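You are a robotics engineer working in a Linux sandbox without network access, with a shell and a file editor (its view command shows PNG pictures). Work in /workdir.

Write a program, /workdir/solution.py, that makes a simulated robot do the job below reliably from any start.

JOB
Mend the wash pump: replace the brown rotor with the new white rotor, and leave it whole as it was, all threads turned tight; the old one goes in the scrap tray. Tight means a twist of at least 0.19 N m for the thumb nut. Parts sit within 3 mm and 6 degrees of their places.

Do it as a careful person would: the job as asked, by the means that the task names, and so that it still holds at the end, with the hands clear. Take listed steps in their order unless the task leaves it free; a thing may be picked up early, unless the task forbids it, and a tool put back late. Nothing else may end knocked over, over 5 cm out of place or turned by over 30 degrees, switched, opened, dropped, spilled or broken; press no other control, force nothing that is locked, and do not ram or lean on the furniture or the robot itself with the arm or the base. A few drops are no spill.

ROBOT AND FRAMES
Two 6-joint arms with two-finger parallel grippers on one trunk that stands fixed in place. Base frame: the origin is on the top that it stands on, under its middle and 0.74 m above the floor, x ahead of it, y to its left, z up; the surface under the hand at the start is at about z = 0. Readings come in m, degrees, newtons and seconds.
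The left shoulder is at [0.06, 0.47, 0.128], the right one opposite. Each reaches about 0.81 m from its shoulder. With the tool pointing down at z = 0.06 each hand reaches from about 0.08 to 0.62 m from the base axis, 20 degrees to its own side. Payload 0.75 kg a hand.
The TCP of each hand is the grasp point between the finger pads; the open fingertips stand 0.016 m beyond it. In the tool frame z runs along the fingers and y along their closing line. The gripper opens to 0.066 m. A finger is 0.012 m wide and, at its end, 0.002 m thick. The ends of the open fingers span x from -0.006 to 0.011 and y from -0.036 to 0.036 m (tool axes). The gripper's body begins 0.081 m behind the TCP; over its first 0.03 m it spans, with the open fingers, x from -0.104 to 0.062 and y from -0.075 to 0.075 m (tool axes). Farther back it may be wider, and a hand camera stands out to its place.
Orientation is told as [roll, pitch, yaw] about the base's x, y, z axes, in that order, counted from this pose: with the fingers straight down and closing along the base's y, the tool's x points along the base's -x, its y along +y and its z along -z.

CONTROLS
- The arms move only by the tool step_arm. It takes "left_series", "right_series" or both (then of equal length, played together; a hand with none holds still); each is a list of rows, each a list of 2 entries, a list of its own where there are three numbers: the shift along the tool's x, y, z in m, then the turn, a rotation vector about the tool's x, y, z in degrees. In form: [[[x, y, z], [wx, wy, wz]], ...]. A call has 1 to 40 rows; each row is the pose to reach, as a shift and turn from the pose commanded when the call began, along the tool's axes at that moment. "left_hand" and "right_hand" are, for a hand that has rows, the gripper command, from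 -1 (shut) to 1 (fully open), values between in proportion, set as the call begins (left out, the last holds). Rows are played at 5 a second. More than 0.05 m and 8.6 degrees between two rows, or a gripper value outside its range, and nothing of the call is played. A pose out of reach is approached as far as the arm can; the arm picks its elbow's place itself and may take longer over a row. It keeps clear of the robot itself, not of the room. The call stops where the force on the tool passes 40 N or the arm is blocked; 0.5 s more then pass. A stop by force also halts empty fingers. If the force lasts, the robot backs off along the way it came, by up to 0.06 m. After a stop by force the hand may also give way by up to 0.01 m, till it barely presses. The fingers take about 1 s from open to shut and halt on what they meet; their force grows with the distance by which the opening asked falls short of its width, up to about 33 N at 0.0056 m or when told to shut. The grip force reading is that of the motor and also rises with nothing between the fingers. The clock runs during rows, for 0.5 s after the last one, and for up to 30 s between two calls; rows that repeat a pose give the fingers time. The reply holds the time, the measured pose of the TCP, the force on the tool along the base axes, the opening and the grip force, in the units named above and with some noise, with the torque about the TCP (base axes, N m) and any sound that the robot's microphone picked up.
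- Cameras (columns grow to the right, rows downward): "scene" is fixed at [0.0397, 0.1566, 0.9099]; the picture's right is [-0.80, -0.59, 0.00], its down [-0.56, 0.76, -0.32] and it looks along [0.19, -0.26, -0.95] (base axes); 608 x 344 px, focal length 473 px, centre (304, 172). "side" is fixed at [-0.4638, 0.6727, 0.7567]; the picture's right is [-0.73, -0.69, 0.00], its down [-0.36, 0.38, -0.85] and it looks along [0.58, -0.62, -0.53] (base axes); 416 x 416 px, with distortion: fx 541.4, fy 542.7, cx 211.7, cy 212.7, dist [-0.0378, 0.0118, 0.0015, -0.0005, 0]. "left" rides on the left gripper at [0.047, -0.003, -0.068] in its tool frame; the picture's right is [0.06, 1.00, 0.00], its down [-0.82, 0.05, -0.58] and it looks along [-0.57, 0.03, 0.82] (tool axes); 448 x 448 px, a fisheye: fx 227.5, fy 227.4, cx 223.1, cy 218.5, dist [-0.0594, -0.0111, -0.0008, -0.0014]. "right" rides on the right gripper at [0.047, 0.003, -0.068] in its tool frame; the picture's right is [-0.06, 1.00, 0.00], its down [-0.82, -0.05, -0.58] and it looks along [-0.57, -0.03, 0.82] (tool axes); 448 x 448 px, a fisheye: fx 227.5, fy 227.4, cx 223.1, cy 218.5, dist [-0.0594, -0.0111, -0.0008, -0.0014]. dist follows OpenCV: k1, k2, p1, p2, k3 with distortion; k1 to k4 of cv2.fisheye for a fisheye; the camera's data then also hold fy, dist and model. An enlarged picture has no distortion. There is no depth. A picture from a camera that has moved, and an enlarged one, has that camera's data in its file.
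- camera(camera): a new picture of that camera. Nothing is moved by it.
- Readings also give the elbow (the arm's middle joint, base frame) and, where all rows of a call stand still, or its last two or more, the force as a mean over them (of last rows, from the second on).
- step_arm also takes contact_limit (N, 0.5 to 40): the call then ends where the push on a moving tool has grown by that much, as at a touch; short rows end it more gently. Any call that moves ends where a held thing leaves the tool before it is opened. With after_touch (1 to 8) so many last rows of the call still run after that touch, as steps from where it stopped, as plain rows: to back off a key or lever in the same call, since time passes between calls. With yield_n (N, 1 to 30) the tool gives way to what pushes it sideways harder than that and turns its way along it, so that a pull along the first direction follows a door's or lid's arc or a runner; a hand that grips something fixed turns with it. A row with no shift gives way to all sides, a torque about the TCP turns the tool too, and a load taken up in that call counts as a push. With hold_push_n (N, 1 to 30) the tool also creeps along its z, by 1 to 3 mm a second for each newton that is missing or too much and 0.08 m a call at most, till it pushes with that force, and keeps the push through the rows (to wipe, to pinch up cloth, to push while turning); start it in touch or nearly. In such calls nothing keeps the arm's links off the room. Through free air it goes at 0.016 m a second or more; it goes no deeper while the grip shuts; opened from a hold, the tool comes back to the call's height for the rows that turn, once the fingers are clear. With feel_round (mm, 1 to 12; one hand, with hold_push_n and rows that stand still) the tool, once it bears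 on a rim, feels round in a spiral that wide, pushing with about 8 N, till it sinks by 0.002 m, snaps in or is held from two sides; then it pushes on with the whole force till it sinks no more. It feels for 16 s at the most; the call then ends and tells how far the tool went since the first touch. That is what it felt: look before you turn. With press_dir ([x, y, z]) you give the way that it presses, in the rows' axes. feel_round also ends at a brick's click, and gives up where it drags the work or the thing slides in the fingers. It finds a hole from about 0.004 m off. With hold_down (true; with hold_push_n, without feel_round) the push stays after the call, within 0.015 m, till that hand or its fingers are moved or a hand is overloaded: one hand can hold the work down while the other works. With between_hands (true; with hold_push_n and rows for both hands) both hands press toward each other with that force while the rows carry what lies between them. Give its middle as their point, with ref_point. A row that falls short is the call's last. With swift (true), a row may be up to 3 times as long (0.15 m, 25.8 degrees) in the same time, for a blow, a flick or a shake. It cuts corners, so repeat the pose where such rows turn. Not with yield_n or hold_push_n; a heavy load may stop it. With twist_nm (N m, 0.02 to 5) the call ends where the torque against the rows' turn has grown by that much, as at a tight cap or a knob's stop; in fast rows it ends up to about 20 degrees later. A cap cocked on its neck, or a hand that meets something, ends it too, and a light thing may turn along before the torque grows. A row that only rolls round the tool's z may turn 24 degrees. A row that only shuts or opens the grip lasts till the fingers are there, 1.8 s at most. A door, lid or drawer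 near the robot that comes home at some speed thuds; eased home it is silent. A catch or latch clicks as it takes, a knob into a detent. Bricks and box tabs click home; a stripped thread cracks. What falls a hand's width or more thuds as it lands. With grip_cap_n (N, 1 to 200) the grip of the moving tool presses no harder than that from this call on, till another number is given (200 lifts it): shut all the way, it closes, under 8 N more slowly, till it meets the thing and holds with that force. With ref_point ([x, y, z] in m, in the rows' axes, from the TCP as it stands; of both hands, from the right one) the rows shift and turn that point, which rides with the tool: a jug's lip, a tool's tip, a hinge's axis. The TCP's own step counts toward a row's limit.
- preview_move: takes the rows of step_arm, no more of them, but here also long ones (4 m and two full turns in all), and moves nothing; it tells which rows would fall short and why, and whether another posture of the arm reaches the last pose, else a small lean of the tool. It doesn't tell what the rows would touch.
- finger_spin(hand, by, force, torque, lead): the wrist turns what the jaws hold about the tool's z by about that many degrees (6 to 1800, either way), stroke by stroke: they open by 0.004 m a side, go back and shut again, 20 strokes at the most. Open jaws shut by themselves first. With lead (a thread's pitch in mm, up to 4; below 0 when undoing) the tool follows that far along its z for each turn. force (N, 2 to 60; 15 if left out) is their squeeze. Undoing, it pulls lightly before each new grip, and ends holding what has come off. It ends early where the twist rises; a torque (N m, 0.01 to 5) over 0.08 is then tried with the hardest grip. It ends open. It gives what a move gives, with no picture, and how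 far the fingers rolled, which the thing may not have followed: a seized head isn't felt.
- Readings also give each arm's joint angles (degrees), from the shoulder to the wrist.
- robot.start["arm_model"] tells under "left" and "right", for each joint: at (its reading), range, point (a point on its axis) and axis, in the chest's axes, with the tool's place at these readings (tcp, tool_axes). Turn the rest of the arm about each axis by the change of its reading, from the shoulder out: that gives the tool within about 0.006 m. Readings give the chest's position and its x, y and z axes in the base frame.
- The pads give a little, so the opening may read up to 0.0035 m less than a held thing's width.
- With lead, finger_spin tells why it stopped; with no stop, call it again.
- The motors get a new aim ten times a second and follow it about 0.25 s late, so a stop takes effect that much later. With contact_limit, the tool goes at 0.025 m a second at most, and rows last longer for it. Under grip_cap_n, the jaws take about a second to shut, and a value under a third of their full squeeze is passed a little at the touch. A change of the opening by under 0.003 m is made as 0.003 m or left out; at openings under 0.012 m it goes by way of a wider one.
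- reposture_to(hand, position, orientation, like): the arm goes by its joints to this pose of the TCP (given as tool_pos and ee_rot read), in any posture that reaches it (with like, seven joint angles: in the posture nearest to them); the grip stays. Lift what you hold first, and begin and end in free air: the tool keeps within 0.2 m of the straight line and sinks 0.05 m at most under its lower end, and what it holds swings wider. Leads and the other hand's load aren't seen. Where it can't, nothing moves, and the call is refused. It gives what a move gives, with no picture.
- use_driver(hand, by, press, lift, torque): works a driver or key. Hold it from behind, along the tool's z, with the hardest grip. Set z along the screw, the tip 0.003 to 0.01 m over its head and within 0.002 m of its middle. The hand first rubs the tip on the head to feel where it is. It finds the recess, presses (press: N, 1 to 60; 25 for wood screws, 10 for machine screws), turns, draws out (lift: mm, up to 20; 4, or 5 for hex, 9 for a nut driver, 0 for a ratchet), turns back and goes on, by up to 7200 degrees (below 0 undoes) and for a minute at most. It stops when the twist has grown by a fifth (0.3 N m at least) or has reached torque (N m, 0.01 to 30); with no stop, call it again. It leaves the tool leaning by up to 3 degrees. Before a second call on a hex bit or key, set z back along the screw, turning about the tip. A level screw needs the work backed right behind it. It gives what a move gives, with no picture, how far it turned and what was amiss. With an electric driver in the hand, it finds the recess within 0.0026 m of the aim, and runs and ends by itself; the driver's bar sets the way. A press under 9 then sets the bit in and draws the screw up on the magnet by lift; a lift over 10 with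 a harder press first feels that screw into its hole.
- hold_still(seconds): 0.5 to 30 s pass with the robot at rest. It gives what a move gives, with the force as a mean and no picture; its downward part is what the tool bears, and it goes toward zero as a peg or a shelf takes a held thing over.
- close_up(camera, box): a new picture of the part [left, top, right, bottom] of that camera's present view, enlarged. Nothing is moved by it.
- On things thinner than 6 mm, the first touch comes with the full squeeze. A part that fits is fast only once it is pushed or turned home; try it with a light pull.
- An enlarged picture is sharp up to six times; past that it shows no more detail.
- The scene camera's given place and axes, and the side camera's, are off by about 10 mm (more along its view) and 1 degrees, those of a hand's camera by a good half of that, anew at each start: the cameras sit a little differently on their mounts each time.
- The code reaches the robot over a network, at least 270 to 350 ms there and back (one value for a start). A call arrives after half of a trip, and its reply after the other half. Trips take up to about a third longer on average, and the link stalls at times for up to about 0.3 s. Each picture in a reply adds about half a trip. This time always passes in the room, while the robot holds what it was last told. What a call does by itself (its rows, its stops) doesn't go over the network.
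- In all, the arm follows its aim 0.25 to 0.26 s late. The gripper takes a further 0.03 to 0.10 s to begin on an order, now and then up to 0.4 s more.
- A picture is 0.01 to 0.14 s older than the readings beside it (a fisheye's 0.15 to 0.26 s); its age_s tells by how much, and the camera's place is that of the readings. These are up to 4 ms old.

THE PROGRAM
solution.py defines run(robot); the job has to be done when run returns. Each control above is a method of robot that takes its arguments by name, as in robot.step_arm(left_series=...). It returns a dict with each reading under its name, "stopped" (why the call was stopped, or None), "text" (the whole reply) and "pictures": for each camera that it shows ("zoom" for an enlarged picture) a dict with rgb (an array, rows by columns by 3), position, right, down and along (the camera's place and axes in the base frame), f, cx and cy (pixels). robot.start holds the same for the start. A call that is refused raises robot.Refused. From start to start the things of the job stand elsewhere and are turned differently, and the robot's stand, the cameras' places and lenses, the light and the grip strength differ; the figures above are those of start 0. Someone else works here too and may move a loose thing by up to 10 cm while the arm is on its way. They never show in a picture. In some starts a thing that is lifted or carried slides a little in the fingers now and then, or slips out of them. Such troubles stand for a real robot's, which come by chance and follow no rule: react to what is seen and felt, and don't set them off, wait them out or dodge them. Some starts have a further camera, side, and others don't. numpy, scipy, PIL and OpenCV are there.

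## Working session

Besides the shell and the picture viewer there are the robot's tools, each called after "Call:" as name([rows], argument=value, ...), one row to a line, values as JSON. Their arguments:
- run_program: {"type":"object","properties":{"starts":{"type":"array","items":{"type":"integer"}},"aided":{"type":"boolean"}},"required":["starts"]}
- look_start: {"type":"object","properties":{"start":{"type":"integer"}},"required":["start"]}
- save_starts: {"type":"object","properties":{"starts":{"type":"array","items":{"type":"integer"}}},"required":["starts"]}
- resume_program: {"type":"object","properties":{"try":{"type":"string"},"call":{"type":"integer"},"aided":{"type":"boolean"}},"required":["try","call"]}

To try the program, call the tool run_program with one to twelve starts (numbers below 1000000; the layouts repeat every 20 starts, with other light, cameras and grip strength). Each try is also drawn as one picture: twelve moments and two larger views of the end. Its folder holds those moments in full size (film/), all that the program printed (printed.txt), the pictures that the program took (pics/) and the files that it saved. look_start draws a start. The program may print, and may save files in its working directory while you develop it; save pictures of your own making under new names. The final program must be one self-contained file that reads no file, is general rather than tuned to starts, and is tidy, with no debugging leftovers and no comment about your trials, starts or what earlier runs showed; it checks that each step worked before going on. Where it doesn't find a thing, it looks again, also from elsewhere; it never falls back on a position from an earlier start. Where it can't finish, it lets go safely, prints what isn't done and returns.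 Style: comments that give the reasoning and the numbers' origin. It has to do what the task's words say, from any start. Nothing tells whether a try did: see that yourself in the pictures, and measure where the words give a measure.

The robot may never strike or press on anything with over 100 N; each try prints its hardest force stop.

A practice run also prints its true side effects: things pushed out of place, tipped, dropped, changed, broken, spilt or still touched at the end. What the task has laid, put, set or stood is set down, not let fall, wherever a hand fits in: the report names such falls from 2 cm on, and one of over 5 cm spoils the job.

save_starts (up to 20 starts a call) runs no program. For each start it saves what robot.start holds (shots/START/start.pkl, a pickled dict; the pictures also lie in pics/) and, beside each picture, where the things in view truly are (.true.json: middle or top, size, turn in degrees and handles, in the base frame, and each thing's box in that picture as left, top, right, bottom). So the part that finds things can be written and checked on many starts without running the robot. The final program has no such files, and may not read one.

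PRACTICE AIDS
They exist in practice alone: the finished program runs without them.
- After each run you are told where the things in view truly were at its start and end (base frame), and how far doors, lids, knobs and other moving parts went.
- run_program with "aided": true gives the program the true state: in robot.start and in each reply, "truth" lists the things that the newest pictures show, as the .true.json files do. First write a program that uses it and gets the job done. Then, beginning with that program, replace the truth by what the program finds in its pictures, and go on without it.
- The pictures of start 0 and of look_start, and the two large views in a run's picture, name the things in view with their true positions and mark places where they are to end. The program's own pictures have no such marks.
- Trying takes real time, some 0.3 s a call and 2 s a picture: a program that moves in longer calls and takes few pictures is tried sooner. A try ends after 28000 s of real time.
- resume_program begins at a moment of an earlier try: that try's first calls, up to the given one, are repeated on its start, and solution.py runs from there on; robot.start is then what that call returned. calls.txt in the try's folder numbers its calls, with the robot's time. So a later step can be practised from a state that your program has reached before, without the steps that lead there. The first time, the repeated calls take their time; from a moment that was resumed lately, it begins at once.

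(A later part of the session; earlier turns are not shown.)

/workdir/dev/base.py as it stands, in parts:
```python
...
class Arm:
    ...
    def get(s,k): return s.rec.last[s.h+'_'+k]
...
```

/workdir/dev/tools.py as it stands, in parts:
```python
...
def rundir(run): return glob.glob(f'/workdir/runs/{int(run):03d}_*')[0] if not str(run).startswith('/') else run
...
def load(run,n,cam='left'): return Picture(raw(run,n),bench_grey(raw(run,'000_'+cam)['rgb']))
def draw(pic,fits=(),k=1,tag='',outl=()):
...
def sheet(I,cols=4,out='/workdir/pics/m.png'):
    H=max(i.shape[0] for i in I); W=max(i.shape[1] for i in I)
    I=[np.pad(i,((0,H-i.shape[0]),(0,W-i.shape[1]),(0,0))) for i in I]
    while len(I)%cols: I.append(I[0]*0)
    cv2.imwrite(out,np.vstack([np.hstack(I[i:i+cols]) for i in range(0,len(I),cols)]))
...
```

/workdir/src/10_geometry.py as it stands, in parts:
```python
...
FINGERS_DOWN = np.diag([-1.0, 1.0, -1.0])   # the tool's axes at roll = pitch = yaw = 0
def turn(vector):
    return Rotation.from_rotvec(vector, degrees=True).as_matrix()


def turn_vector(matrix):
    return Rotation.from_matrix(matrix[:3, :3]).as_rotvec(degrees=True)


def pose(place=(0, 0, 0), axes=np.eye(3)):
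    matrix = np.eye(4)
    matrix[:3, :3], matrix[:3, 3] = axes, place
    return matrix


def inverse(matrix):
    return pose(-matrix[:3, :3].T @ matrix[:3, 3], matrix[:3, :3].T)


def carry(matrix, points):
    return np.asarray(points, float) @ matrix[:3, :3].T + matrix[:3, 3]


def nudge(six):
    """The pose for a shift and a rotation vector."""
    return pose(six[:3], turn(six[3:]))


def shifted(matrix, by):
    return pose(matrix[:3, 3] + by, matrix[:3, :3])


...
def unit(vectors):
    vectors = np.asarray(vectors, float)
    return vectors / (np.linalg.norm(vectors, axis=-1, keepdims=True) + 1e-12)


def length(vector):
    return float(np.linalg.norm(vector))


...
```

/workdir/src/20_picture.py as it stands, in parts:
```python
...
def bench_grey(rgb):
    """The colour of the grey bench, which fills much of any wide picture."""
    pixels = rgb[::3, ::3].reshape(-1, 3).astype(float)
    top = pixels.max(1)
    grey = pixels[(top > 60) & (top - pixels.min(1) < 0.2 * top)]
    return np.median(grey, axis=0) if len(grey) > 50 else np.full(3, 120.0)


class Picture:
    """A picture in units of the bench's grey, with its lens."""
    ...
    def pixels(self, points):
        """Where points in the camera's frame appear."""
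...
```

View /workdir/pics/m.png

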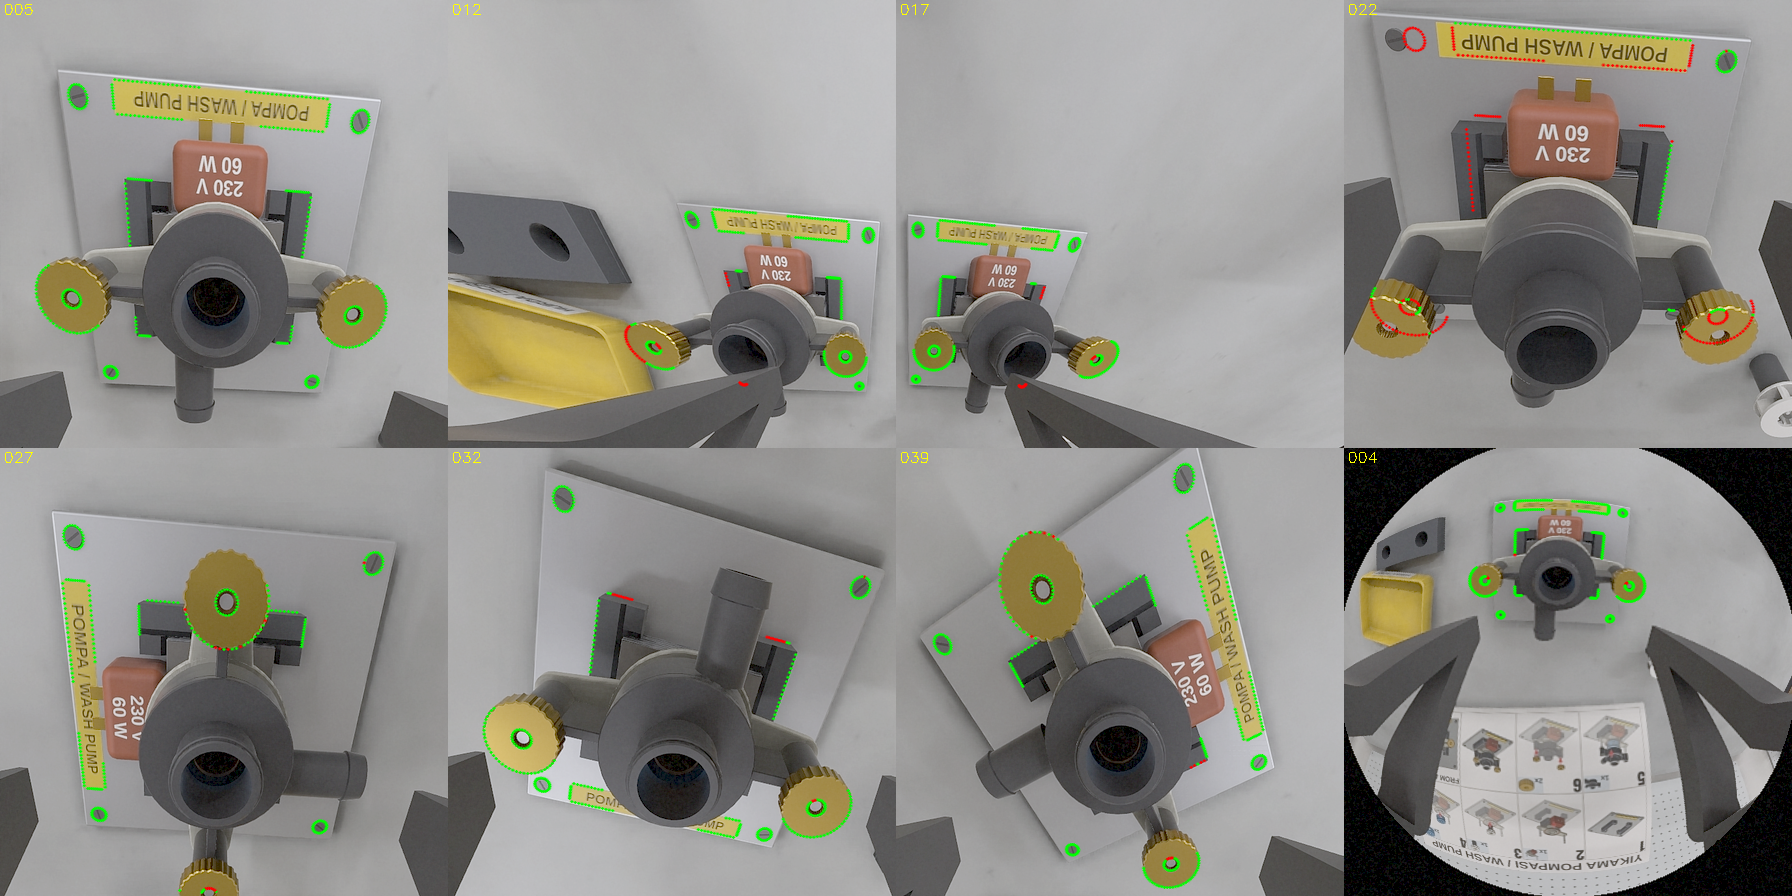

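```bash
cd /workdir; cat > dev/t2.py <<'E'
exec(open('/workdir/dev/tools.py').read())
L=pickle.load(open(rundir(5)+'/log.pkl','rb'))
def tool(r,h='left'): return pose(1000*np.array(r[h+'_tool_pos']),Rotation.from_euler('xyz',r[h+'_ee_rot'],degrees=True).as_matrix()@FINGERS_DOWN)
for n,k,r in L[-12:]:
    print(n,k.get('left_hand'),r.get('left_width'),r.get('left_grip_force'),list(r.keys())[:4])
r=L[0][2]; M=inverse(tool(r))@load(5,'000_left').told; print(M)
I=[]
for n in ('077','081','084'):
    p=load(5,n); g=p.mixes[...,0]
    m=(g<0.62).astype(np.uint8)
    cs,_=cv2.findContours(cv2.resize(g,None,fx=4,fy=4,interpolation=cv2.INTER_CUBIC).__lt__(0.66).astype(np.uint8),cv2.RETR_EXTERNAL,cv2.CHAIN_APPROX_NONE)
    for c in sorted(cs,key=len)[-2:]:
        print(n,[tuple(v) for v in ((cv2.approxPolyDP(c,3,True)[:,0]+0.5)/4-0.5).round(1).tolist()][:14])
    I.append(draw(p,k=3)[350:750,:])
print(p.focal,p.centre)
sheet(I,1)
E
python3 dev/t2.py
```

```text
step_arm 1 0.0659 0.1 ['stopped', 'text', 'clock', 'left_tool_pos']
camera None None None ['stopped', 'text', 'taken', 'truth']
close_up None None None ['stopped', 'text', '1.62 times; it has an f, cx and cy of its own', 'truth']
step_arm 0.4 0.0461 0.1 ['stopped', 'text', 'clock', 'left_tool_pos']
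camera None None None ['stopped', 'text', 'taken', 'truth']
close_up None None None ['stopped', 'text', '1.62 times; it has an f, cx and cy of its own', 'truth']
step_arm -0.2 0.0259 0.1 ['stopped', 'text', 'clock', 'left_tool_pos']
camera None None None ['stopped', 'text', 'taken', 'truth']
close_up None None None ['stopped', 'text', '1.62 times; it has an f, cx and cy of its own', 'truth']
step_arm -1 0.0 25.9 ['stopped', 'text', 'clock', 'left_tool_pos']
camera None None None ['stopped', 'text', 'taken', 'truth']
close_up None None None ['stopped', 'text', '1.62 times; it has an f, cx and cy of its own', 'truth']
[[  0.06  -0.82  -0.57  46.93]
 [  1.     0.05   0.04  -3.12]
 [ -0.    -0.58   0.82 -68.68]
 [  0.     0.     0.     1.  ]]
077 [(61.9, 130.4), (54.1, 129.9), (-0.4, 140.6), (-0.4, 328.4), (71.1, 172.4)]
077 [(369.9, 148.4), (357.1, 188.1), (447.4, 429.1), (447.4, 170.6), (375.6, 148.4)]
081 [(324.6, 145.9), (314.9, 186.4), (391.1, 447.4), (447.4, 447.4), (447.4, 312.9), (438.6, 302.1), (439.9, 301.4), (447.4, 308.6), (447.4, 185.9), (331.6, 146.1)]
081 [(110.1, 133.1), (100.4, 133.1), (-0.4, 157.4), (-0.4, 447.4), (17.1, 447.4), (33.4, 400.1), (43.4, 373.1), (44.6, 372.1), (44.1, 370.9), (46.6, 367.4), (46.9, 364.1), (77.9, 280.4), (78.9, 280.4), (79.1, 282.6)]
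084 [(279.1, 143.4), (272.4, 184.4), (327.1, 447.4), (447.4, 447.4), (447.4, 207.6), (287.9, 144.4)]
084 [(157.9, 135.9), (151.1, 135.1), (-0.4, 180.1), (-0.4, 447.4), (86.6, 447.4), (93.6, 421.1), (95.6, 419.9), (101.1, 421.9), (95.1, 419.6), (94.6, 417.9), (108.4, 367.1), (109.6, 366.1), (129.4, 366.1), (134.9, 364.9)]
[369.5 369.5] [220.9 219.5]
```

View /workdir/pics/m.png

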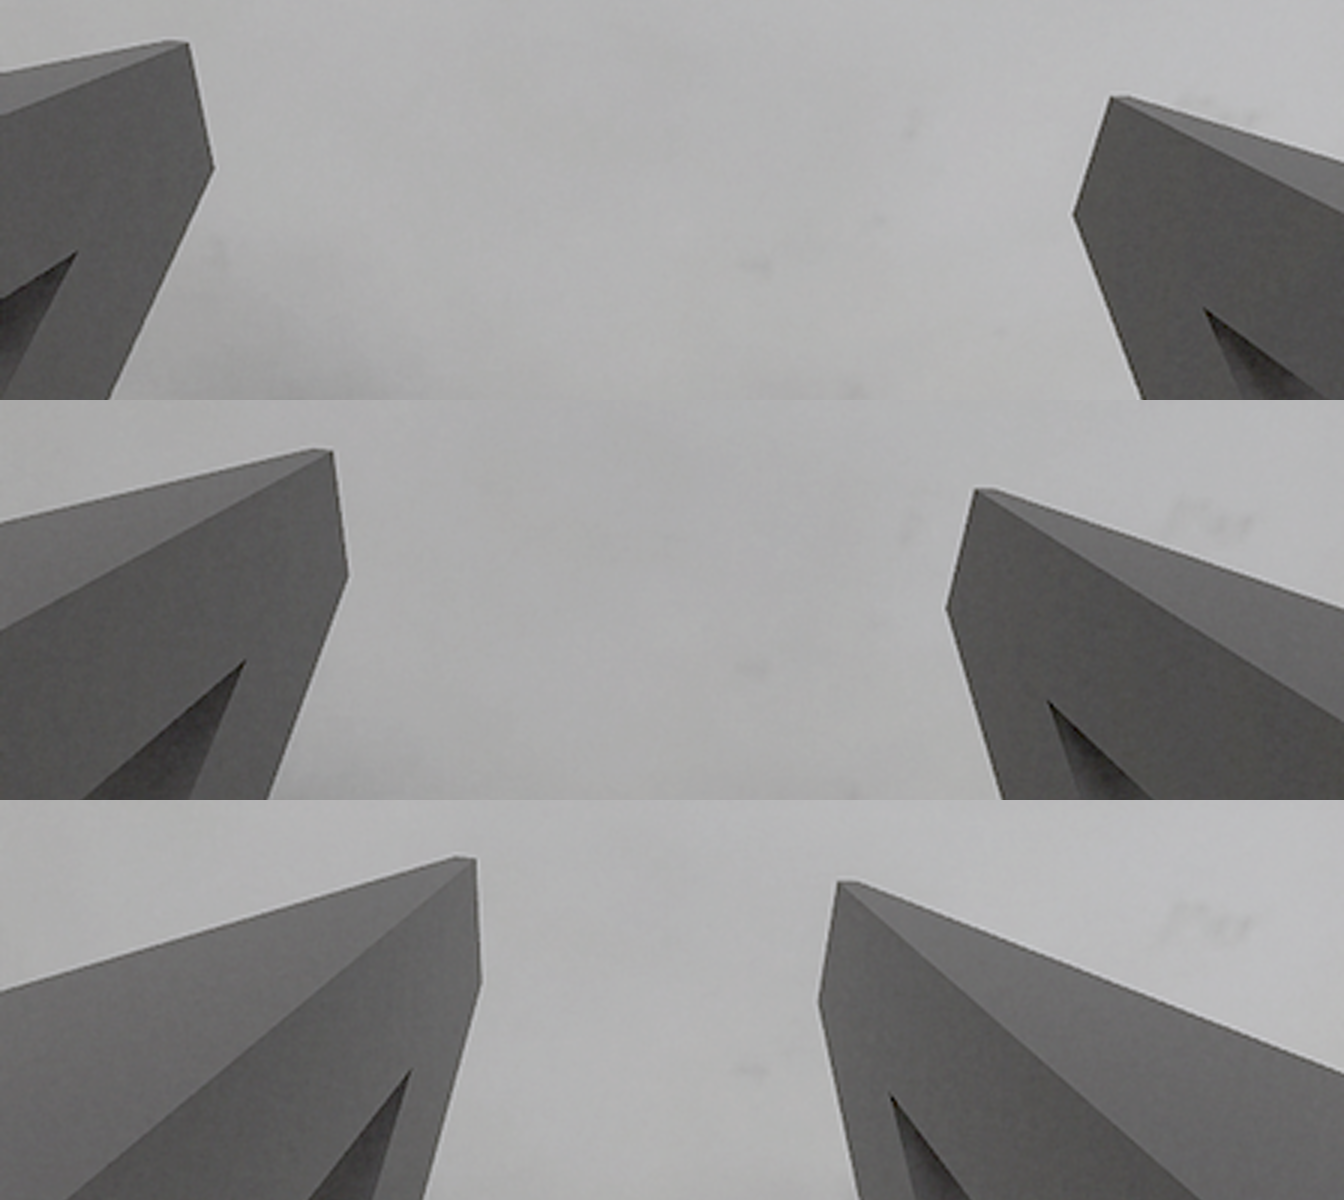

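```bash
cd /workdir; cat > dev/kin.py <<'E'
def tool(r,h='left'): return pose(1000*np.array(r[h+'_tool_pos']),Rotation.from_euler('xyz',r[h+'_ee_rot'],degrees=True).as_matrix()@FINGERS_DOWN)
class Kin:
    def __init__(s,start,h):
        m=start['arm_model'][h]; k=[0,1,3,4,5,6]; s.k=k; c=np.array(start['chest position'])
        s.at=np.array(m['at'])[k]; s.pt=1000*(np.array(m['point'])[k]+c); s.ax=unit(np.array(m['axis'])[k])
        s.T=pose(1000*(np.array(m['tcp'])+c),turn(turn_vector(np.array(m['tool_axes']).T))); s.h=h
    def q(s,r): return np.array(r[s.h+'_joint angles'])[s.k]
    def links(s,q):
        T=np.eye(4); o=[]
        for p,a,d in zip(s.pt,s.ax,q-s.at):
            R=turn(a*d); T=T@pose(p-R@p,R); o.append(T)
        return o
    def fk(s,q): return s.links(q)[-1]@s.T
    def jac(s,q):
        T=s.fk(q); J=[]
        for e in np.eye(6):
            U=s.fk(q+0.01*e); J.append(np.r_[U[:3,3]-T[:3,3],turn_vector(U@inverse(T))]/0.01)
        return np.array(J).T
    def ik(s,T,q):
        for _ in range(6):
            U=s.fk(q); q=q+np.linalg.solve(s.jac(q),np.r_[T[:3,3]-U[:3,3],turn_vector(T@inverse(U))])
        return q
E
cat > dev/t3.py <<'E'
exec(open('/workdir/dev/tools.py').read()); exec(open('/workdir/dev/kin.py').read())
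L=pickle.load(open(rundir(3)+'/log.pkl','rb')); K=Kin(L[0][2],'left'); aim=tool(L[0][2]); O=[]
for n,k,r in L[1:]:
    if n=='step_arm' and 'left_series' in k:
        aim=aim@nudge(np.r_[1000*np.array(k['left_series'][-1][0]),k['left_series'][-1][1]])
        q=K.q(r); q=K.ik(tool(r),q); qc=K.ik(aim,q); J=K.jac(q); J[:3]/=1000*np.pi/180
        tau=J.T@np.r_[r['left_contact_force'],r['left_torque']]
        O.append(np.r_[q,qc-q,tau,q-K.q(r)])
O=np.array(O); print(O[2:,6:12].min(0),O[2:,6:12].max(0)); print(O[2:,12:18].min(0),O[2:,12:18].max(0)); print(O[:,18:].mean(0),O[:,18:].std(0)); print(K.jac(q))
im=np.full((900,1500,3),255,np.uint8)
for j,c in enumerate([0,1,2,4]):
    for v,col in ((O[2:,c]+O[2:,6+c],(0,0,255)),(O[2:,c],(255,0,0))):
        cv2.polylines(im,[np.c_[np.arange(len(v))*20+10,j*220+110-(v-O[2:,c].mean())*60].astype(np.int32)],False,col,2)
    v=O[2:,12+c]; cv2.polylines(im,[np.c_[np.arange(len(v))*20+10,j*220+110-v*15].astype(np.int32)],False,(0,160,0),1)
cv2.imwrite('pics/m.png',im)
E
python3 dev/t3.py
```

```text
[-0.55 -1.27 -0.53  0.03 -0.74 -0.49] [ 0.48  0.26  1.15  0.15 -0.13  0.36]
[-0.7  -1.14 -2.36 -0.29 -1.59 -0.1 ] [0.57 0.97 2.3  0.29 1.54 0.11]
[ 0.    0.   -0.03 -0.    0.03  0.03] [0.03 0.03 0.05 0.05 0.05 0.05]
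[[-6.78  0.13 -2.08 -3.04 -1.65 -0.  ]
 [-3.65 -0.24  3.86 -1.63  3.07  0.  ]
 [-0.   -7.7  -5.09 -0.01  0.07  0.  ]
 [-0.    0.88  0.88 -0.47  0.88  0.01]
 [-0.    0.47  0.47  0.87  0.47 -0.02]
 [-1.    0.    0.    0.17  0.    1.  ]]
```

View /workdir/pics/m.png

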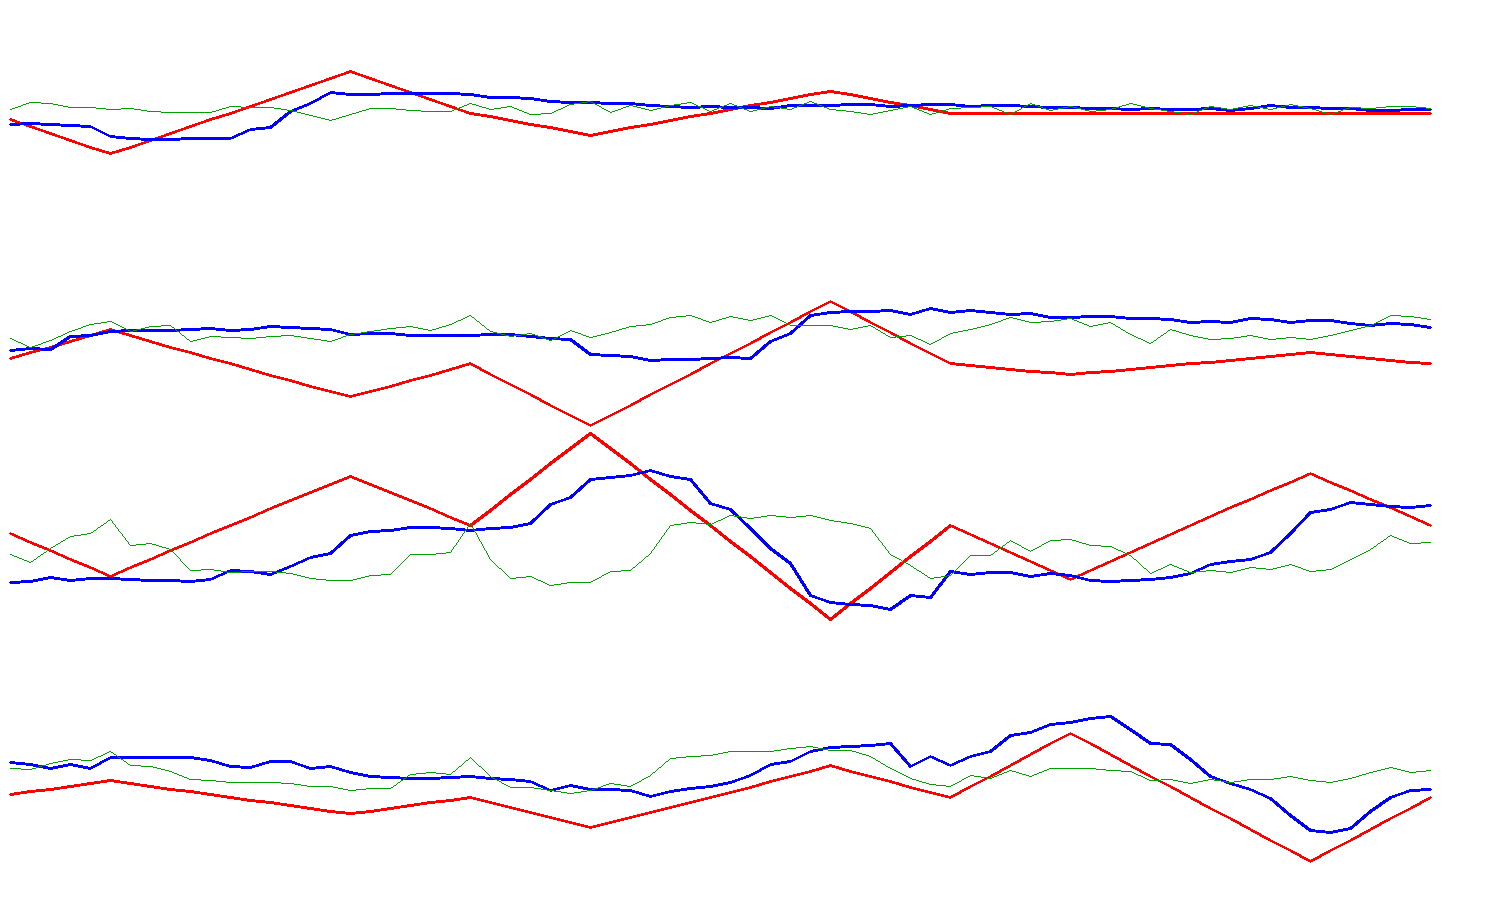

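```bash
cd /workdir; cat > dev/rig.py <<'E'
import pickle
np.set_printoptions(precision=2,suppress=True,linewidth=200)
LOG=[]
def dump(): pickle.dump(LOG,open('log.pkl','wb'))
def six(T): return np.r_[T[:3,3],turn_vector(T)]
def down(p,yaw=0,tilt=(0,0)): return pose(p,turn([*tilt,0])@turn([0,0,yaw])@FINGERS_DOWN)
class Rec:
    def __init__(s,robot):
        s.r=robot; s.last=robot.start; LOG.append(('start',{},robot.start)); s.truth=robot.start.get('truth')
    def call(s,name,**k):
        r=getattr(s.r,name)(**k); LOG.append((name,k,r))
        if 'left_tool_pos' in r: s.last=r
        return r
class XArm:
    def __init__(s,rec,h):
        s.rec=rec; s.h=h; s.aim=s.now(); s.K=Kin(rec.r.start,h); d=rec.r.start['pictures'][h]; s.grey=bench_grey(d['rgb'])
        s.wide=Picture(d,s.grey); s.mount=inverse(s.now())@s.wide.told
    def now(s): return tool(s.rec.last,s.h)
    def get(s,k): return s.rec.last[s.h+'_'+k]
    def play(s,Ts,grip=None,**kw):
        rows=[six(inverse(s.aim)@T) for T in Ts]
        k={s.h+'_series':[[(r[:3]/1000).tolist(),r[3:].tolist()] for r in rows]}; k.update(kw)
        if grip is not None: k[s.h+'_hand']=grip
        r=s.rec.call('step_arm',**k); s.aim=Ts[-1]
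        if r['stopped']:
            s.aim=s.now(); print(r['stopped'])
            if not kw: dump(); raise SystemExit
        return r
    def go(s,T,step=30,hold=0,**kw):
        d=T[:3,3]-s.aim[:3,3]; w=turn_vector(T@inverse(s.aim)); n=int(max(1,np.ceil(length(d)/step),np.ceil(length(w)/8)))
        return s.play([pose(s.aim[:3,3]+d*i/n,turn(w*i/n)@s.aim[:3,:3]) for i in list(range(1,n+1))+[n]*hold],**kw)
    def dither(s,T,amps,band=(0.45,0.75,-0.8,0.2,0.3,0.4)):
        q=s.K.ik(T,s.K.q(s.rec.last)); return s.play([s.K.fk(q+a*np.array(band)) for a in amps]+[T])
    def zoom(s,c,rad):
        c=carry(inverse(s.now()@s.mount),c); u=s.wide.pixels(c); h=s.wide.focal[0]*rad/length(c)
        b=[int(np.clip(v,0,447)) for v in (u[0]-h,u[1]-h,u[0]+h,u[1]+h)]
        if b[2]-b[0]<8 or b[3]-b[1]<8: return
        return s.rec.call('close_up',camera=s.h,box=b)
def thing(truth,name): return [t for t in (truth['things'] if isinstance(truth,dict) else truth) if t['name']==name]
E
cat > dev/e3.py <<'E'
def run(robot):
    rec=Rec(robot); L=XArm(rec,'left'); R=XArm(rec,'right')
    P=1000*np.array(thing(rec.truth,'pump housing')[0]['centre'])-[16,0,86]; print(P)
    R.go(down([250,-350,260])); L.go(down([L.aim[0,3],L.aim[1,3],260])); L.go(down(P+[0,0,170]))
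    rng=np.random.default_rng(0)
    alt=lambda a0,a1,n,rep:[a*(-1)**i for i,a in enumerate(np.linspace(a0,a1,n)) for _ in range(rep)]
    V={'none':[0,0],'1x12 2-.5':alt(2,.5,12,1),'1x24 2-.5':alt(2,.5,24,1),'1x20 3-.7':alt(3,.7,20,1),'2x8 1.6-.5':alt(1.6,.5,8,2),'2x16 1.6-.5':alt(1.6,.5,16,2)}
    for k,a in V.items():
        E=[]
        for i in range(8):
            T=down(P+[0,0,150]+rng.uniform(-3,3,3)); L.go(shifted(T,rng.normal(0,8,3)*[1,1,0.5]))
            L.dither(T,a); e=np.r_[L.now()[:3,3]-T[:3,3],turn_vector(L.now()@inverse(T))]
            if k.startswith('1x24') or k=='none': rec.call('camera',camera='left')
            rec.call('hold_still',seconds=2); E.append(np.r_[e,L.now()[:3,3]-T[:3,3]-e[:3]])
        print(k,np.mean(E,0),np.std(E,0))
    dump()
E
build(){ cat src/10_geometry.py src/20_picture.py dev/kin.py dev/rig.py $1 > solution.py; }; build dev/e3.py
```

```text
(no output)
```

Call:
run_program(starts=[4,9], aided=true)

```text
start 4: the program ran to its end; ended at 425 s after 163 calls; force stops 0; side effects: none; picture: runs/006_start4/film.png
truly, at the start (base frame, m): pump motor middle [0.256, 0.08, 0.055], turned -90.0 degrees; white rotor middle [0.381, 0.216, 0.023], turned 173.0 degrees; diffuser ring middle [0.27, 0.08, 0.071], turned -90.0 degrees; pump housing middle [0.286, 0.08, 0.086], turned -90.0 degrees; thumb nut middle [0.27, 0.132, 0.097], turned -90.0 degrees; thumb nut middle [0.27, 0.028, 0.097], turned -90.0 degrees; scrap top [0.314, -0.162, 0.004], turned -104.0 degrees; scrap tray middle [0.314, -0.162, 0.015], turned -104.0 degrees; leaflet middle [0.596, 0.031, 0.133], turned -85.0 degrees
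truly, at the end (base frame, m): pump motor middle [0.256, 0.08, 0.055], turned -90.0 degrees; white rotor middle [0.381, 0.216, 0.023], turned 173.0 degrees; diffuser ring middle [0.27, 0.08, 0.071], turned -90.0 degrees; pump housing middle [0.286, 0.08, 0.086], turned -90.0 degrees; thumb nut middle [0.27, 0.132, 0.097], turned -90.0 degrees; thumb nut middle [0.27, 0.028, 0.097], turned -90.0 degrees; brown rotor middle [0.27, 0.08, 0.055], turned -90.0 degrees; scrap top [0.314, -0.162, 0.004], turned -104.0 degrees; scrap tray middle [0.314, -0.162, 0.015], turned -104.0 degrees; leaflet middle [0.596, 0.031, 0.133], turned -85.0 degrees
[270.  80.   0.]
none [ 0.87 -0.49 -3.78  0.69  0.1  -0.1  -0.04  0.03  0.21] [2.81 1.69 2.31 0.28 0.14 0.05 0.31 0.3  0.36]
1x12 2-.5 [ 0.15  0.42 -2.75  0.62  0.11  0.01  0.07 -0.01  0.16] [0.55 1.06 1.98 0.18 0.11 0.08 0.11 0.23 0.19]
1x24 2-.5 [-0.43 -0.27 -2.34  0.51  0.07 -0.03  0.09  0.01  0.13] [0.47 0.61 0.9  0.15 0.1  0.1  0.12 0.15 0.13]
1x20 3-.7 [-0.74  0.49 -3.36  0.66  0.11  0.04  0.04 -0.09  0.25] [0.81 0.79 1.47 0.22 0.09 0.11 0.07 0.16 0.2 ]
2x8 1.6-.5 [-0.12  0.08 -3.4   0.55  0.08  0.04  0.05 -0.03  0.1 ] [0.55 0.58 1.26 0.07 0.07 0.1  0.05 0.08 0.11]
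2x16 1.6-.5 [-0.72  0.46 -4.51  0.69  0.19  0.07  0.06 -0.07  0.3 ] [0.73 0.39 0.89 0.15 0.09 0.1  0.1  0.19 0.27]

start 9: the program ran to its end; ended at 423 s after 163 calls; force stops 0; side effects: none; picture: runs/006_start9/film.png
truly, at the start (base frame, m): pump motor middle [0.155, -0.02, 0.055], turned -90.0 degrees; white rotor middle [0.274, -0.123, 0.023], turned -96.0 degrees; diffuser ring middle [0.17, -0.02, 0.071], turned -90.0 degrees; pump housing middle [0.186, -0.02, 0.086], turned -90.0 degrees; thumb nut middle [0.17, 0.032, 0.097], turned -90.0 degrees; thumb nut middle [0.17, -0.072, 0.097], turned -90.0 degrees; brown rotor middle [0.17, -0.02, 0.055], turned -90.0 degrees; scrap top [0.235, -0.247, 0.004], turned -86.0 degrees; leaflet middle [0.457, -0.06, 0.133], turned -77.0 degrees; scrap tray middle [0.235, -0.247, 0.015], turned -86.0 degrees
truly, at the end (base frame, m): pump motor middle [0.155, -0.02, 0.055], turned -90.0 degrees; white rotor middle [0.274, -0.123, 0.023], turned -96.0 degrees; diffuser ring middle [0.17, -0.02, 0.071], turned -90.0 degrees; pump housing middle [0.186, -0.02, 0.086], turned -90.0 degrees; thumb nut middle [0.17, 0.032, 0.097], turned -90.0 degrees; thumb nut middle [0.17, -0.072, 0.097], turned -90.0 degrees; brown rotor middle [0.17, -0.02, 0.055], turned -90.0 degrees; scrap top [0.235, -0.247, 0.004], turned -86.0 degrees; scrap tray middle [0.235, -0.247, 0.015], turned -86.0 degrees; leaflet middle [0.457, -0.06, 0.133], turned -77.0 degrees
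[170. -20.   0.]
none [ 0.45  0.16 -4.21  0.61 -0.16 -0.09 -0.05  0.19  0.16] [1.98 1.3  2.98 0.3  0.09 0.19 0.19 0.27 0.22]
1x12 2-.5 [-0.13  0.99 -3.35  0.49 -0.2   0.04  0.03 -0.06  0.29] [0.41 0.73 1.05 0.21 0.1  0.05 0.07 0.13 0.27]
1x24 2-.5 [-0.11  0.59 -1.79  0.26 -0.28 -0.1   0.01  0.01  0.03] [0.23 0.43 0.85 0.09 0.08 0.05 0.03 0.11 0.22]
1x20 3-.7 [-0.5   1.14 -3.72  0.5  -0.23 -0.05  0.01 -0.17  0.3 ] [0.61 0.53 1.32 0.15 0.07 0.11 0.06 0.27 0.23]
2x8 1.6-.5 [-1.04  0.74 -2.86  0.36 -0.2  -0.05  0.08 -0.02  0.17] [0.41 0.48 0.74 0.16 0.05 0.15 0.04 0.08 0.12]
2x16 1.6-.5 [-0.73  0.99 -3.32  0.53 -0.2   0.04  0.05 -0.09  0.28] [0.31 0.51 1.28 0.13 0.05 0.07 0.05 0.08 0.1 ]
```

```bash
cd /workdir; sed -i 's/^G=dict.*/G=dict(lx0=-73.2,lx1=-61.1,ly=50.05,sr=4.05,sz=8.5,sxy=66,cx=36.6,cy=44.6,cz=26,nr=12.18,nh=3.27)/' dev/t1.py; cat > dev/t4.py <<'E'
__name__='x'
exec(open('/workdir/dev/t1.py').read()); exec(open('/workdir/dev/kin.py').read())
for run,P in (('/workdir/runs/006_start4',[270,80,0]),('/workdir/runs/006_start9',[170,-20,0])):
  L=pickle.load(open(run+'/log.pkl','rb')); K=Kin(L[0][2],'left'); aim=tool(L[0][2]); O=[]; W=pose(P); grey=bench_grey(L[0][2]['pictures']['left']['rgb']); C=[]; off=np.eye(4)
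  for i,(n,k,r) in enumerate(L[1:]):
    if n=='step_arm' and 'left_series' in k:
        aim=aim@nudge(np.r_[1000*np.array(k['left_series'][-1][0]),k['left_series'][-1][1]]); last=r
    if n=='hold_still':
        q=K.ik(tool(r),K.q(r)); O.append(q-K.ik(aim,q))
    if n=='camera':
        p=Picture(r['pictures']['left'],grey)
        f=Fit(p,outline,inverse(p.told@off)@W,[15,15,15,4,4,4],reach=40,spreads=(8,6,6,4,3,2,1.5,1,1)); off=inverse(p.told)@W@inverse(f.view)
        c=W@inverse(f.view); M=inverse(tool(L[0][2]))@Picture(L[0][2]['pictures']['left'],grey).told
        t=c@inverse(M); u=p.told@inverse(M)
        C.append(np.r_[f.share,t[:3,3]-u[:3,3],turn_vector(t@inverse(u))])
  O=np.array(O).reshape(6,8,6); print(O.mean(1)); print(O.std(1)); print(np.array(C))
E
python3 dev/t4.py
```

```text
[[ 0.05  0.7  -0.37 -0.26  0.29 -0.01]
 [ 0.04  0.42 -0.12 -0.2   0.26  0.08]
 [ 0.14  0.39 -0.15 -0.18  0.21  0.13]
 [ 0.15  0.37  0.05 -0.22  0.17  0.23]
 [ 0.11  0.42  0.01 -0.24  0.05  0.18]
 [ 0.12  0.46  0.14 -0.15  0.07  0.21]]
[[0.31 0.38 0.44 0.04 0.2  0.34]
 [0.09 0.2  0.25 0.06 0.3  0.1 ]
 [0.06 0.19 0.19 0.07 0.15 0.13]
 [0.09 0.2  0.23 0.06 0.15 0.13]
 [0.05 0.15 0.27 0.06 0.22 0.08]
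 [0.11 0.09 0.12 0.06 0.17 0.09]]
[[  0.88   8.8    3.58  -9.83   1.32  -0.12   0.35]
 [  0.86   8.87   3.61 -10.07   1.29  -0.13   0.3 ]
 [  0.88   8.9    3.63  -9.92   1.3   -0.13   0.35]
 [  0.88   8.44   3.63  -9.89   1.32  -0.13   0.35]
 [  0.89   8.68   3.86  -9.96   1.31  -0.13   0.34]
 [  0.93   8.6    3.65  -9.95   1.32  -0.13   0.31]
 [  0.97   8.79   3.62  -9.87   1.32  -0.11   0.33]
 [  0.91   8.82   3.48  -9.68   1.35  -0.14   0.33]
 [  0.9    8.78   3.62  -9.9    1.31  -0.13   0.33]
 [  0.91   8.87   3.53  -9.83   1.31  -0.13   0.32]
 [  0.88   8.81   3.8  -10.1    1.28  -0.11   0.32]
 [  0.91   8.67   3.67  -9.87   1.31  -0.14   0.34]
 [  0.89   8.85   3.6   -9.95   1.29  -0.14   0.35]
 [  0.89   8.78   3.67 -10.02   1.33  -0.16   0.32]
 [  0.9    8.99   3.57  -9.86   1.33  -0.14   0.33]
 [  0.92   8.83   3.51  -9.96   1.31  -0.1    0.32]]
[[ 0.07  0.45  0.01 -0.32  0.1  -0.  ]
 [ 0.11  0.13  0.36 -0.29 -0.1   0.15]
 [ 0.13  0.02  0.31 -0.34 -0.15  0.04]
 [ 0.17  0.1   0.49 -0.34 -0.2   0.13]
 [ 0.2   0.07  0.4  -0.29 -0.15  0.16]
 [ 0.19  0.14  0.34 -0.34 -0.05  0.24]]
[[0.22 0.42 0.25 0.04 0.08 0.37]
 [0.05 0.08 0.18 0.09 0.15 0.06]
 [0.02 0.08 0.2  0.06 0.16 0.05]
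 [0.06 0.13 0.23 0.05 0.21 0.12]
 [0.05 0.1  0.12 0.07 0.14 0.15]
 [0.04 0.15 0.26 0.05 0.18 0.08]]
[[ 0.88 13.74 -6.41 -2.75  2.36 -3.55 -4.33]
 [ 0.87 14.04 -6.29 -2.56  2.39 -3.49 -4.32]
 [ 0.91 13.93 -6.27 -2.56  2.39 -3.55 -4.19]
 [ 0.85 13.82 -6.31 -2.5   2.39 -3.5  -4.33]
 [ 0.88 13.79 -6.28 -2.56  2.35 -3.49 -4.29]
 [ 0.9  13.94 -6.51 -2.65  2.46 -3.48 -4.3 ]
 [ 0.89 13.96 -6.57 -2.63  2.43 -3.48 -4.26]
 [ 0.92 13.97 -6.43 -2.48  2.39 -3.52 -4.26]
 [ 0.86 13.85 -6.35 -2.47  2.44 -3.51 -4.26]
 [ 0.9  13.94 -6.43 -2.46  2.45 -3.55 -4.3 ]
 [ 0.87 13.8  -6.33 -2.46  2.4  -3.54 -4.29]
 [ 0.92 13.9  -6.27 -2.7   2.34 -3.54 -4.27]
 [ 0.91 13.88 -6.32 -2.41  2.35 -3.54 -4.26]
 [ 0.91 13.82 -6.54 -2.64  2.4  -3.52 -4.3 ]
 [ 0.9  13.91 -6.41 -2.55  2.43 -3.52 -4.29]
 [ 0.94 13.75 -6.51 -2.38  2.37 -3.51 -4.24]]
```

```bash
cd /workdir; cat > dev/e4.py <<'E'
def run(robot):
    rec=Rec(robot); L=XArm(rec,'left'); R=XArm(rec,'right')
    P=1000*np.array(thing(rec.truth,'pump housing')[0]['centre'])-[16,0,86]
    R.go(down([R.aim[0,3],R.aim[1,3],260])); R.go(down([230,-300,260])); L.go(down([L.aim[0,3],L.aim[1,3],260]))
    L.go(down([220,300,200]))
    for A in (L,R):
        for g in (-0.2,1):
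            A.go(A.aim,grip=g,hold=8); rec.call('close_up',camera=A.h,box=[90,100,356,366])
    def view(A,p,yaw,tilt=(0,0)):
        A.go(down(p,yaw,tilt),hold=4); A.zoom(P+[0,0,40],85)
    for y in (0,40,80,40,0,-45,-90,-135): view(L,P+[0,0,200],y)
    L.go(down(P+[0,0,200],-45))
    for d in ([0,0,150],[0,52,150],[0,-52,150],[-60,0,150],[40,0,150],[0,0,280]): view(L,P+d,0)
    view(L,P+[0,0,200],0,(15,0)); view(L,P+[0,0,200],0,(-15,0)); view(L,P+[0,0,200],0,(0,15)); view(L,P+[0,0,200],0,(0,-15))
    L.go(down(P+[0,120,200],-60))
    for p in ([P[0],P[1]+160,160],[P[0],P[1]+160,90],[320,310,90],[320,310,180],[200,310,180],[200,310,90],[120,270,90],[120,270,180]):
        d=P-p; view(L,p,np.degrees(np.arctan2(d[1],d[0])))
    L.go(down([220,300,200],-45))
    R.go(down([230,-200,200],60))
    for p in ([230,-200,200],[230,-200,90],[300,-150,90],[300,-150,200],[120,-160,200],[120,-160,90],[120,-160,200],[P[0]-30,min(P[1]-70,0),200],[P[0]-30,min(P[1]-70,0),150]):
        d=P-p; view(R,p,np.degrees(np.arctan2(d[1],d[0])))
    dump()
E
cat > dev/xb.sh <<'E'
cd /workdir; cat src/10_geometry.py src/20_picture.py dev/kin.py dev/rig.py $1 > solution.py
E
sh dev/xb.sh dev/e4.py
```

```text
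(no output)
```

Call:
run_program(starts=[9,4,1,8], aided=true)

```text
start 9: the program ran to its end; ended at 139 s after 86 calls; force stops 0; side effects: none; picture: runs/007_start9/film.png
truly, at the start (base frame, m): pump motor middle [0.155, -0.02, 0.055], turned -90.0 degrees; white rotor middle [0.274, -0.123, 0.023], turned -96.0 degrees; diffuser ring middle [0.17, -0.02, 0.071], turned -90.0 degrees; pump housing middle [0.186, -0.02, 0.086], turned -90.0 degrees; thumb nut middle [0.17, 0.032, 0.097], turned -90.0 degrees; thumb nut middle [0.17, -0.072, 0.097], turned -90.0 degrees; brown rotor middle [0.17, -0.02, 0.055], turned -90.0 degrees; scrap top [0.235, -0.247, 0.004], turned -86.0 degrees; leaflet middle [0.457, -0.06, 0.133], turned -77.0 degrees; scrap tray middle [0.235, -0.247, 0.015], turned -86.0 degrees
truly, at the end (base frame, m): pump motor middle [0.155, -0.02, 0.055], turned -90.0 degrees; white rotor middle [0.274, -0.123, 0.023], turned -96.0 degrees; diffuser ring middle [0.17, -0.02, 0.071], turned -90.0 degrees; pump housing middle [0.186, -0.02, 0.086], turned -90.0 degrees; thumb nut middle [0.17, 0.032, 0.097], turned -90.0 degrees; thumb nut middle [0.17, -0.072, 0.097], turned -90.0 degrees; brown rotor middle [0.17, -0.02, 0.055], turned -90.0 degrees; scrap top [0.235, -0.247, 0.004], turned -86.0 degrees; scrap tray middle [0.235, -0.247, 0.015], turned -86.0 degrees; leaflet middle [0.457, -0.06, 0.133], turned -77.0 degrees

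start 4: the program ran to its end; ended at 138 s after 86 calls; force stops 0; side effects: none; picture: runs/007_start4/film.png
truly, at the start (base frame, m): pump motor middle [0.256, 0.08, 0.055], turned -90.0 degrees; white rotor middle [0.381, 0.216, 0.023], turned 173.0 degrees; diffuser ring middle [0.27, 0.08, 0.071], turned -90.0 degrees; pump housing middle [0.286, 0.08, 0.086], turned -90.0 degrees; thumb nut middle [0.27, 0.132, 0.097], turned -90.0 degrees; thumb nut middle [0.27, 0.028, 0.097], turned -90.0 degrees; scrap top [0.314, -0.162, 0.004], turned -104.0 degrees; scrap tray middle [0.314, -0.162, 0.015], turned -104.0 degrees; leaflet middle [0.596, 0.031, 0.133], turned -85.0 degrees
truly, at the end (base frame, m): pump motor middle [0.256, 0.08, 0.055], turned -90.0 degrees; white rotor middle [0.381, 0.216, 0.023], turned 173.0 degrees; diffuser ring middle [0.27, 0.08, 0.071], turned -90.0 degrees; pump housing middle [0.286, 0.08, 0.086], turned -90.0 degrees; thumb nut middle [0.27, 0.132, 0.097], turned -90.0 degrees; thumb nut middle [0.27, 0.028, 0.097], turned -90.0 degrees; scrap top [0.314, -0.162, 0.004], turned -104.0 degrees; scrap tray middle [0.314, -0.162, 0.015], turned -104.0 degrees; leaflet middle [0.596, 0.031, 0.133], turned -85.0 degrees

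start 1: the program ran to its end; ended at 137 s after 86 calls; force stops 0; side effects: none; picture: runs/007_start1/film.png
truly, at the start (base frame, m): pump motor middle [0.206, 0.03, 0.055], turned -90.0 degrees; white rotor middle [0.155, -0.1, 0.023], turned -164.0 degrees; diffuser ring middle [0.22, 0.03, 0.071], turned -90.0 degrees; pump housing middle [0.236, 0.03, 0.086], turned -90.0 degrees; thumb nut middle [0.22, 0.082, 0.097], turned -90.0 degrees; thumb nut middle [0.22, -0.022, 0.097], turned -90.0 degrees; brown rotor middle [0.22, 0.03, 0.055], turned -90.0 degrees; scrap top [0.335, -0.171, 0.004], turned -96.0 degrees; scrap tray middle [0.335, -0.171, 0.015], turned -96.0 degrees; leaflet middle [0.594, -0.086, 0.133], turned -83.0 degrees
truly, at the end (base frame, m): pump motor middle [0.206, 0.03, 0.055], turned -90.0 degrees; white rotor middle [0.155, -0.1, 0.023], turned -164.0 degrees; diffuser ring middle [0.22, 0.03, 0.071], turned -90.0 degrees; pump housing middle [0.236, 0.03, 0.086], turned -90.0 degrees; thumb nut middle [0.22, 0.082, 0.097], turned -90.0 degrees; thumb nut middle [0.22, -0.022, 0.097], turned -90.0 degrees; brown rotor middle [0.22, 0.03, 0.055], turned -90.0 degrees; scrap top [0.335, -0.171, 0.004], turned -96.0 degrees; scrap tray middle [0.335, -0.171, 0.015], turned -96.0 degrees; leaflet middle [0.594, -0.086, 0.133], turned -83.0 degrees

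start 8: the program ran to its end; ended at 133 s after 86 calls; force stops 0; side effects: none; picture: runs/007_start8/film.png
truly, at the start (base frame, m): pump motor middle [0.256, 0.13, 0.055], turned -90.0 degrees; white rotor middle [0.168, 0.05, 0.023], turned 107.0 degrees; pump housing middle [0.286, 0.13, 0.086], turned -90.0 degrees; thumb nut middle [0.27, 0.182, 0.097], turned -90.0 degrees; thumb nut middle [0.27, 0.078, 0.097], turned -90.0 degrees; brown rotor middle [0.27, 0.13, 0.055], turned -90.0 degrees; scrap top [0.301, -0.148, 0.004], turned -116.0 degrees; scrap tray middle [0.301, -0.148, 0.015], turned -116.0 degrees; leaflet middle [0.653, 0.18, 0.133], turned -85.0 degrees
truly, at the end (base frame, m): pump motor middle [0.256, 0.13, 0.055], turned -90.0 degrees; white rotor middle [0.168, 0.05, 0.023], turned 107.0 degrees; pump housing middle [0.286, 0.13, 0.086], turned -90.0 degrees; thumb nut middle [0.27, 0.182, 0.097], turned -90.0 degrees; thumb nut middle [0.27, 0.078, 0.097], turned -90.0 degrees; brown rotor middle [0.27, 0.13, 0.055], turned -90.0 degrees; scrap top [0.301, -0.148, 0.004], turned -116.0 degrees; scrap tray middle [0.301, -0.148, 0.015], turned -116.0 degrees; leaflet middle [0.653, 0.18, 0.133], turned -85.0 degrees
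```

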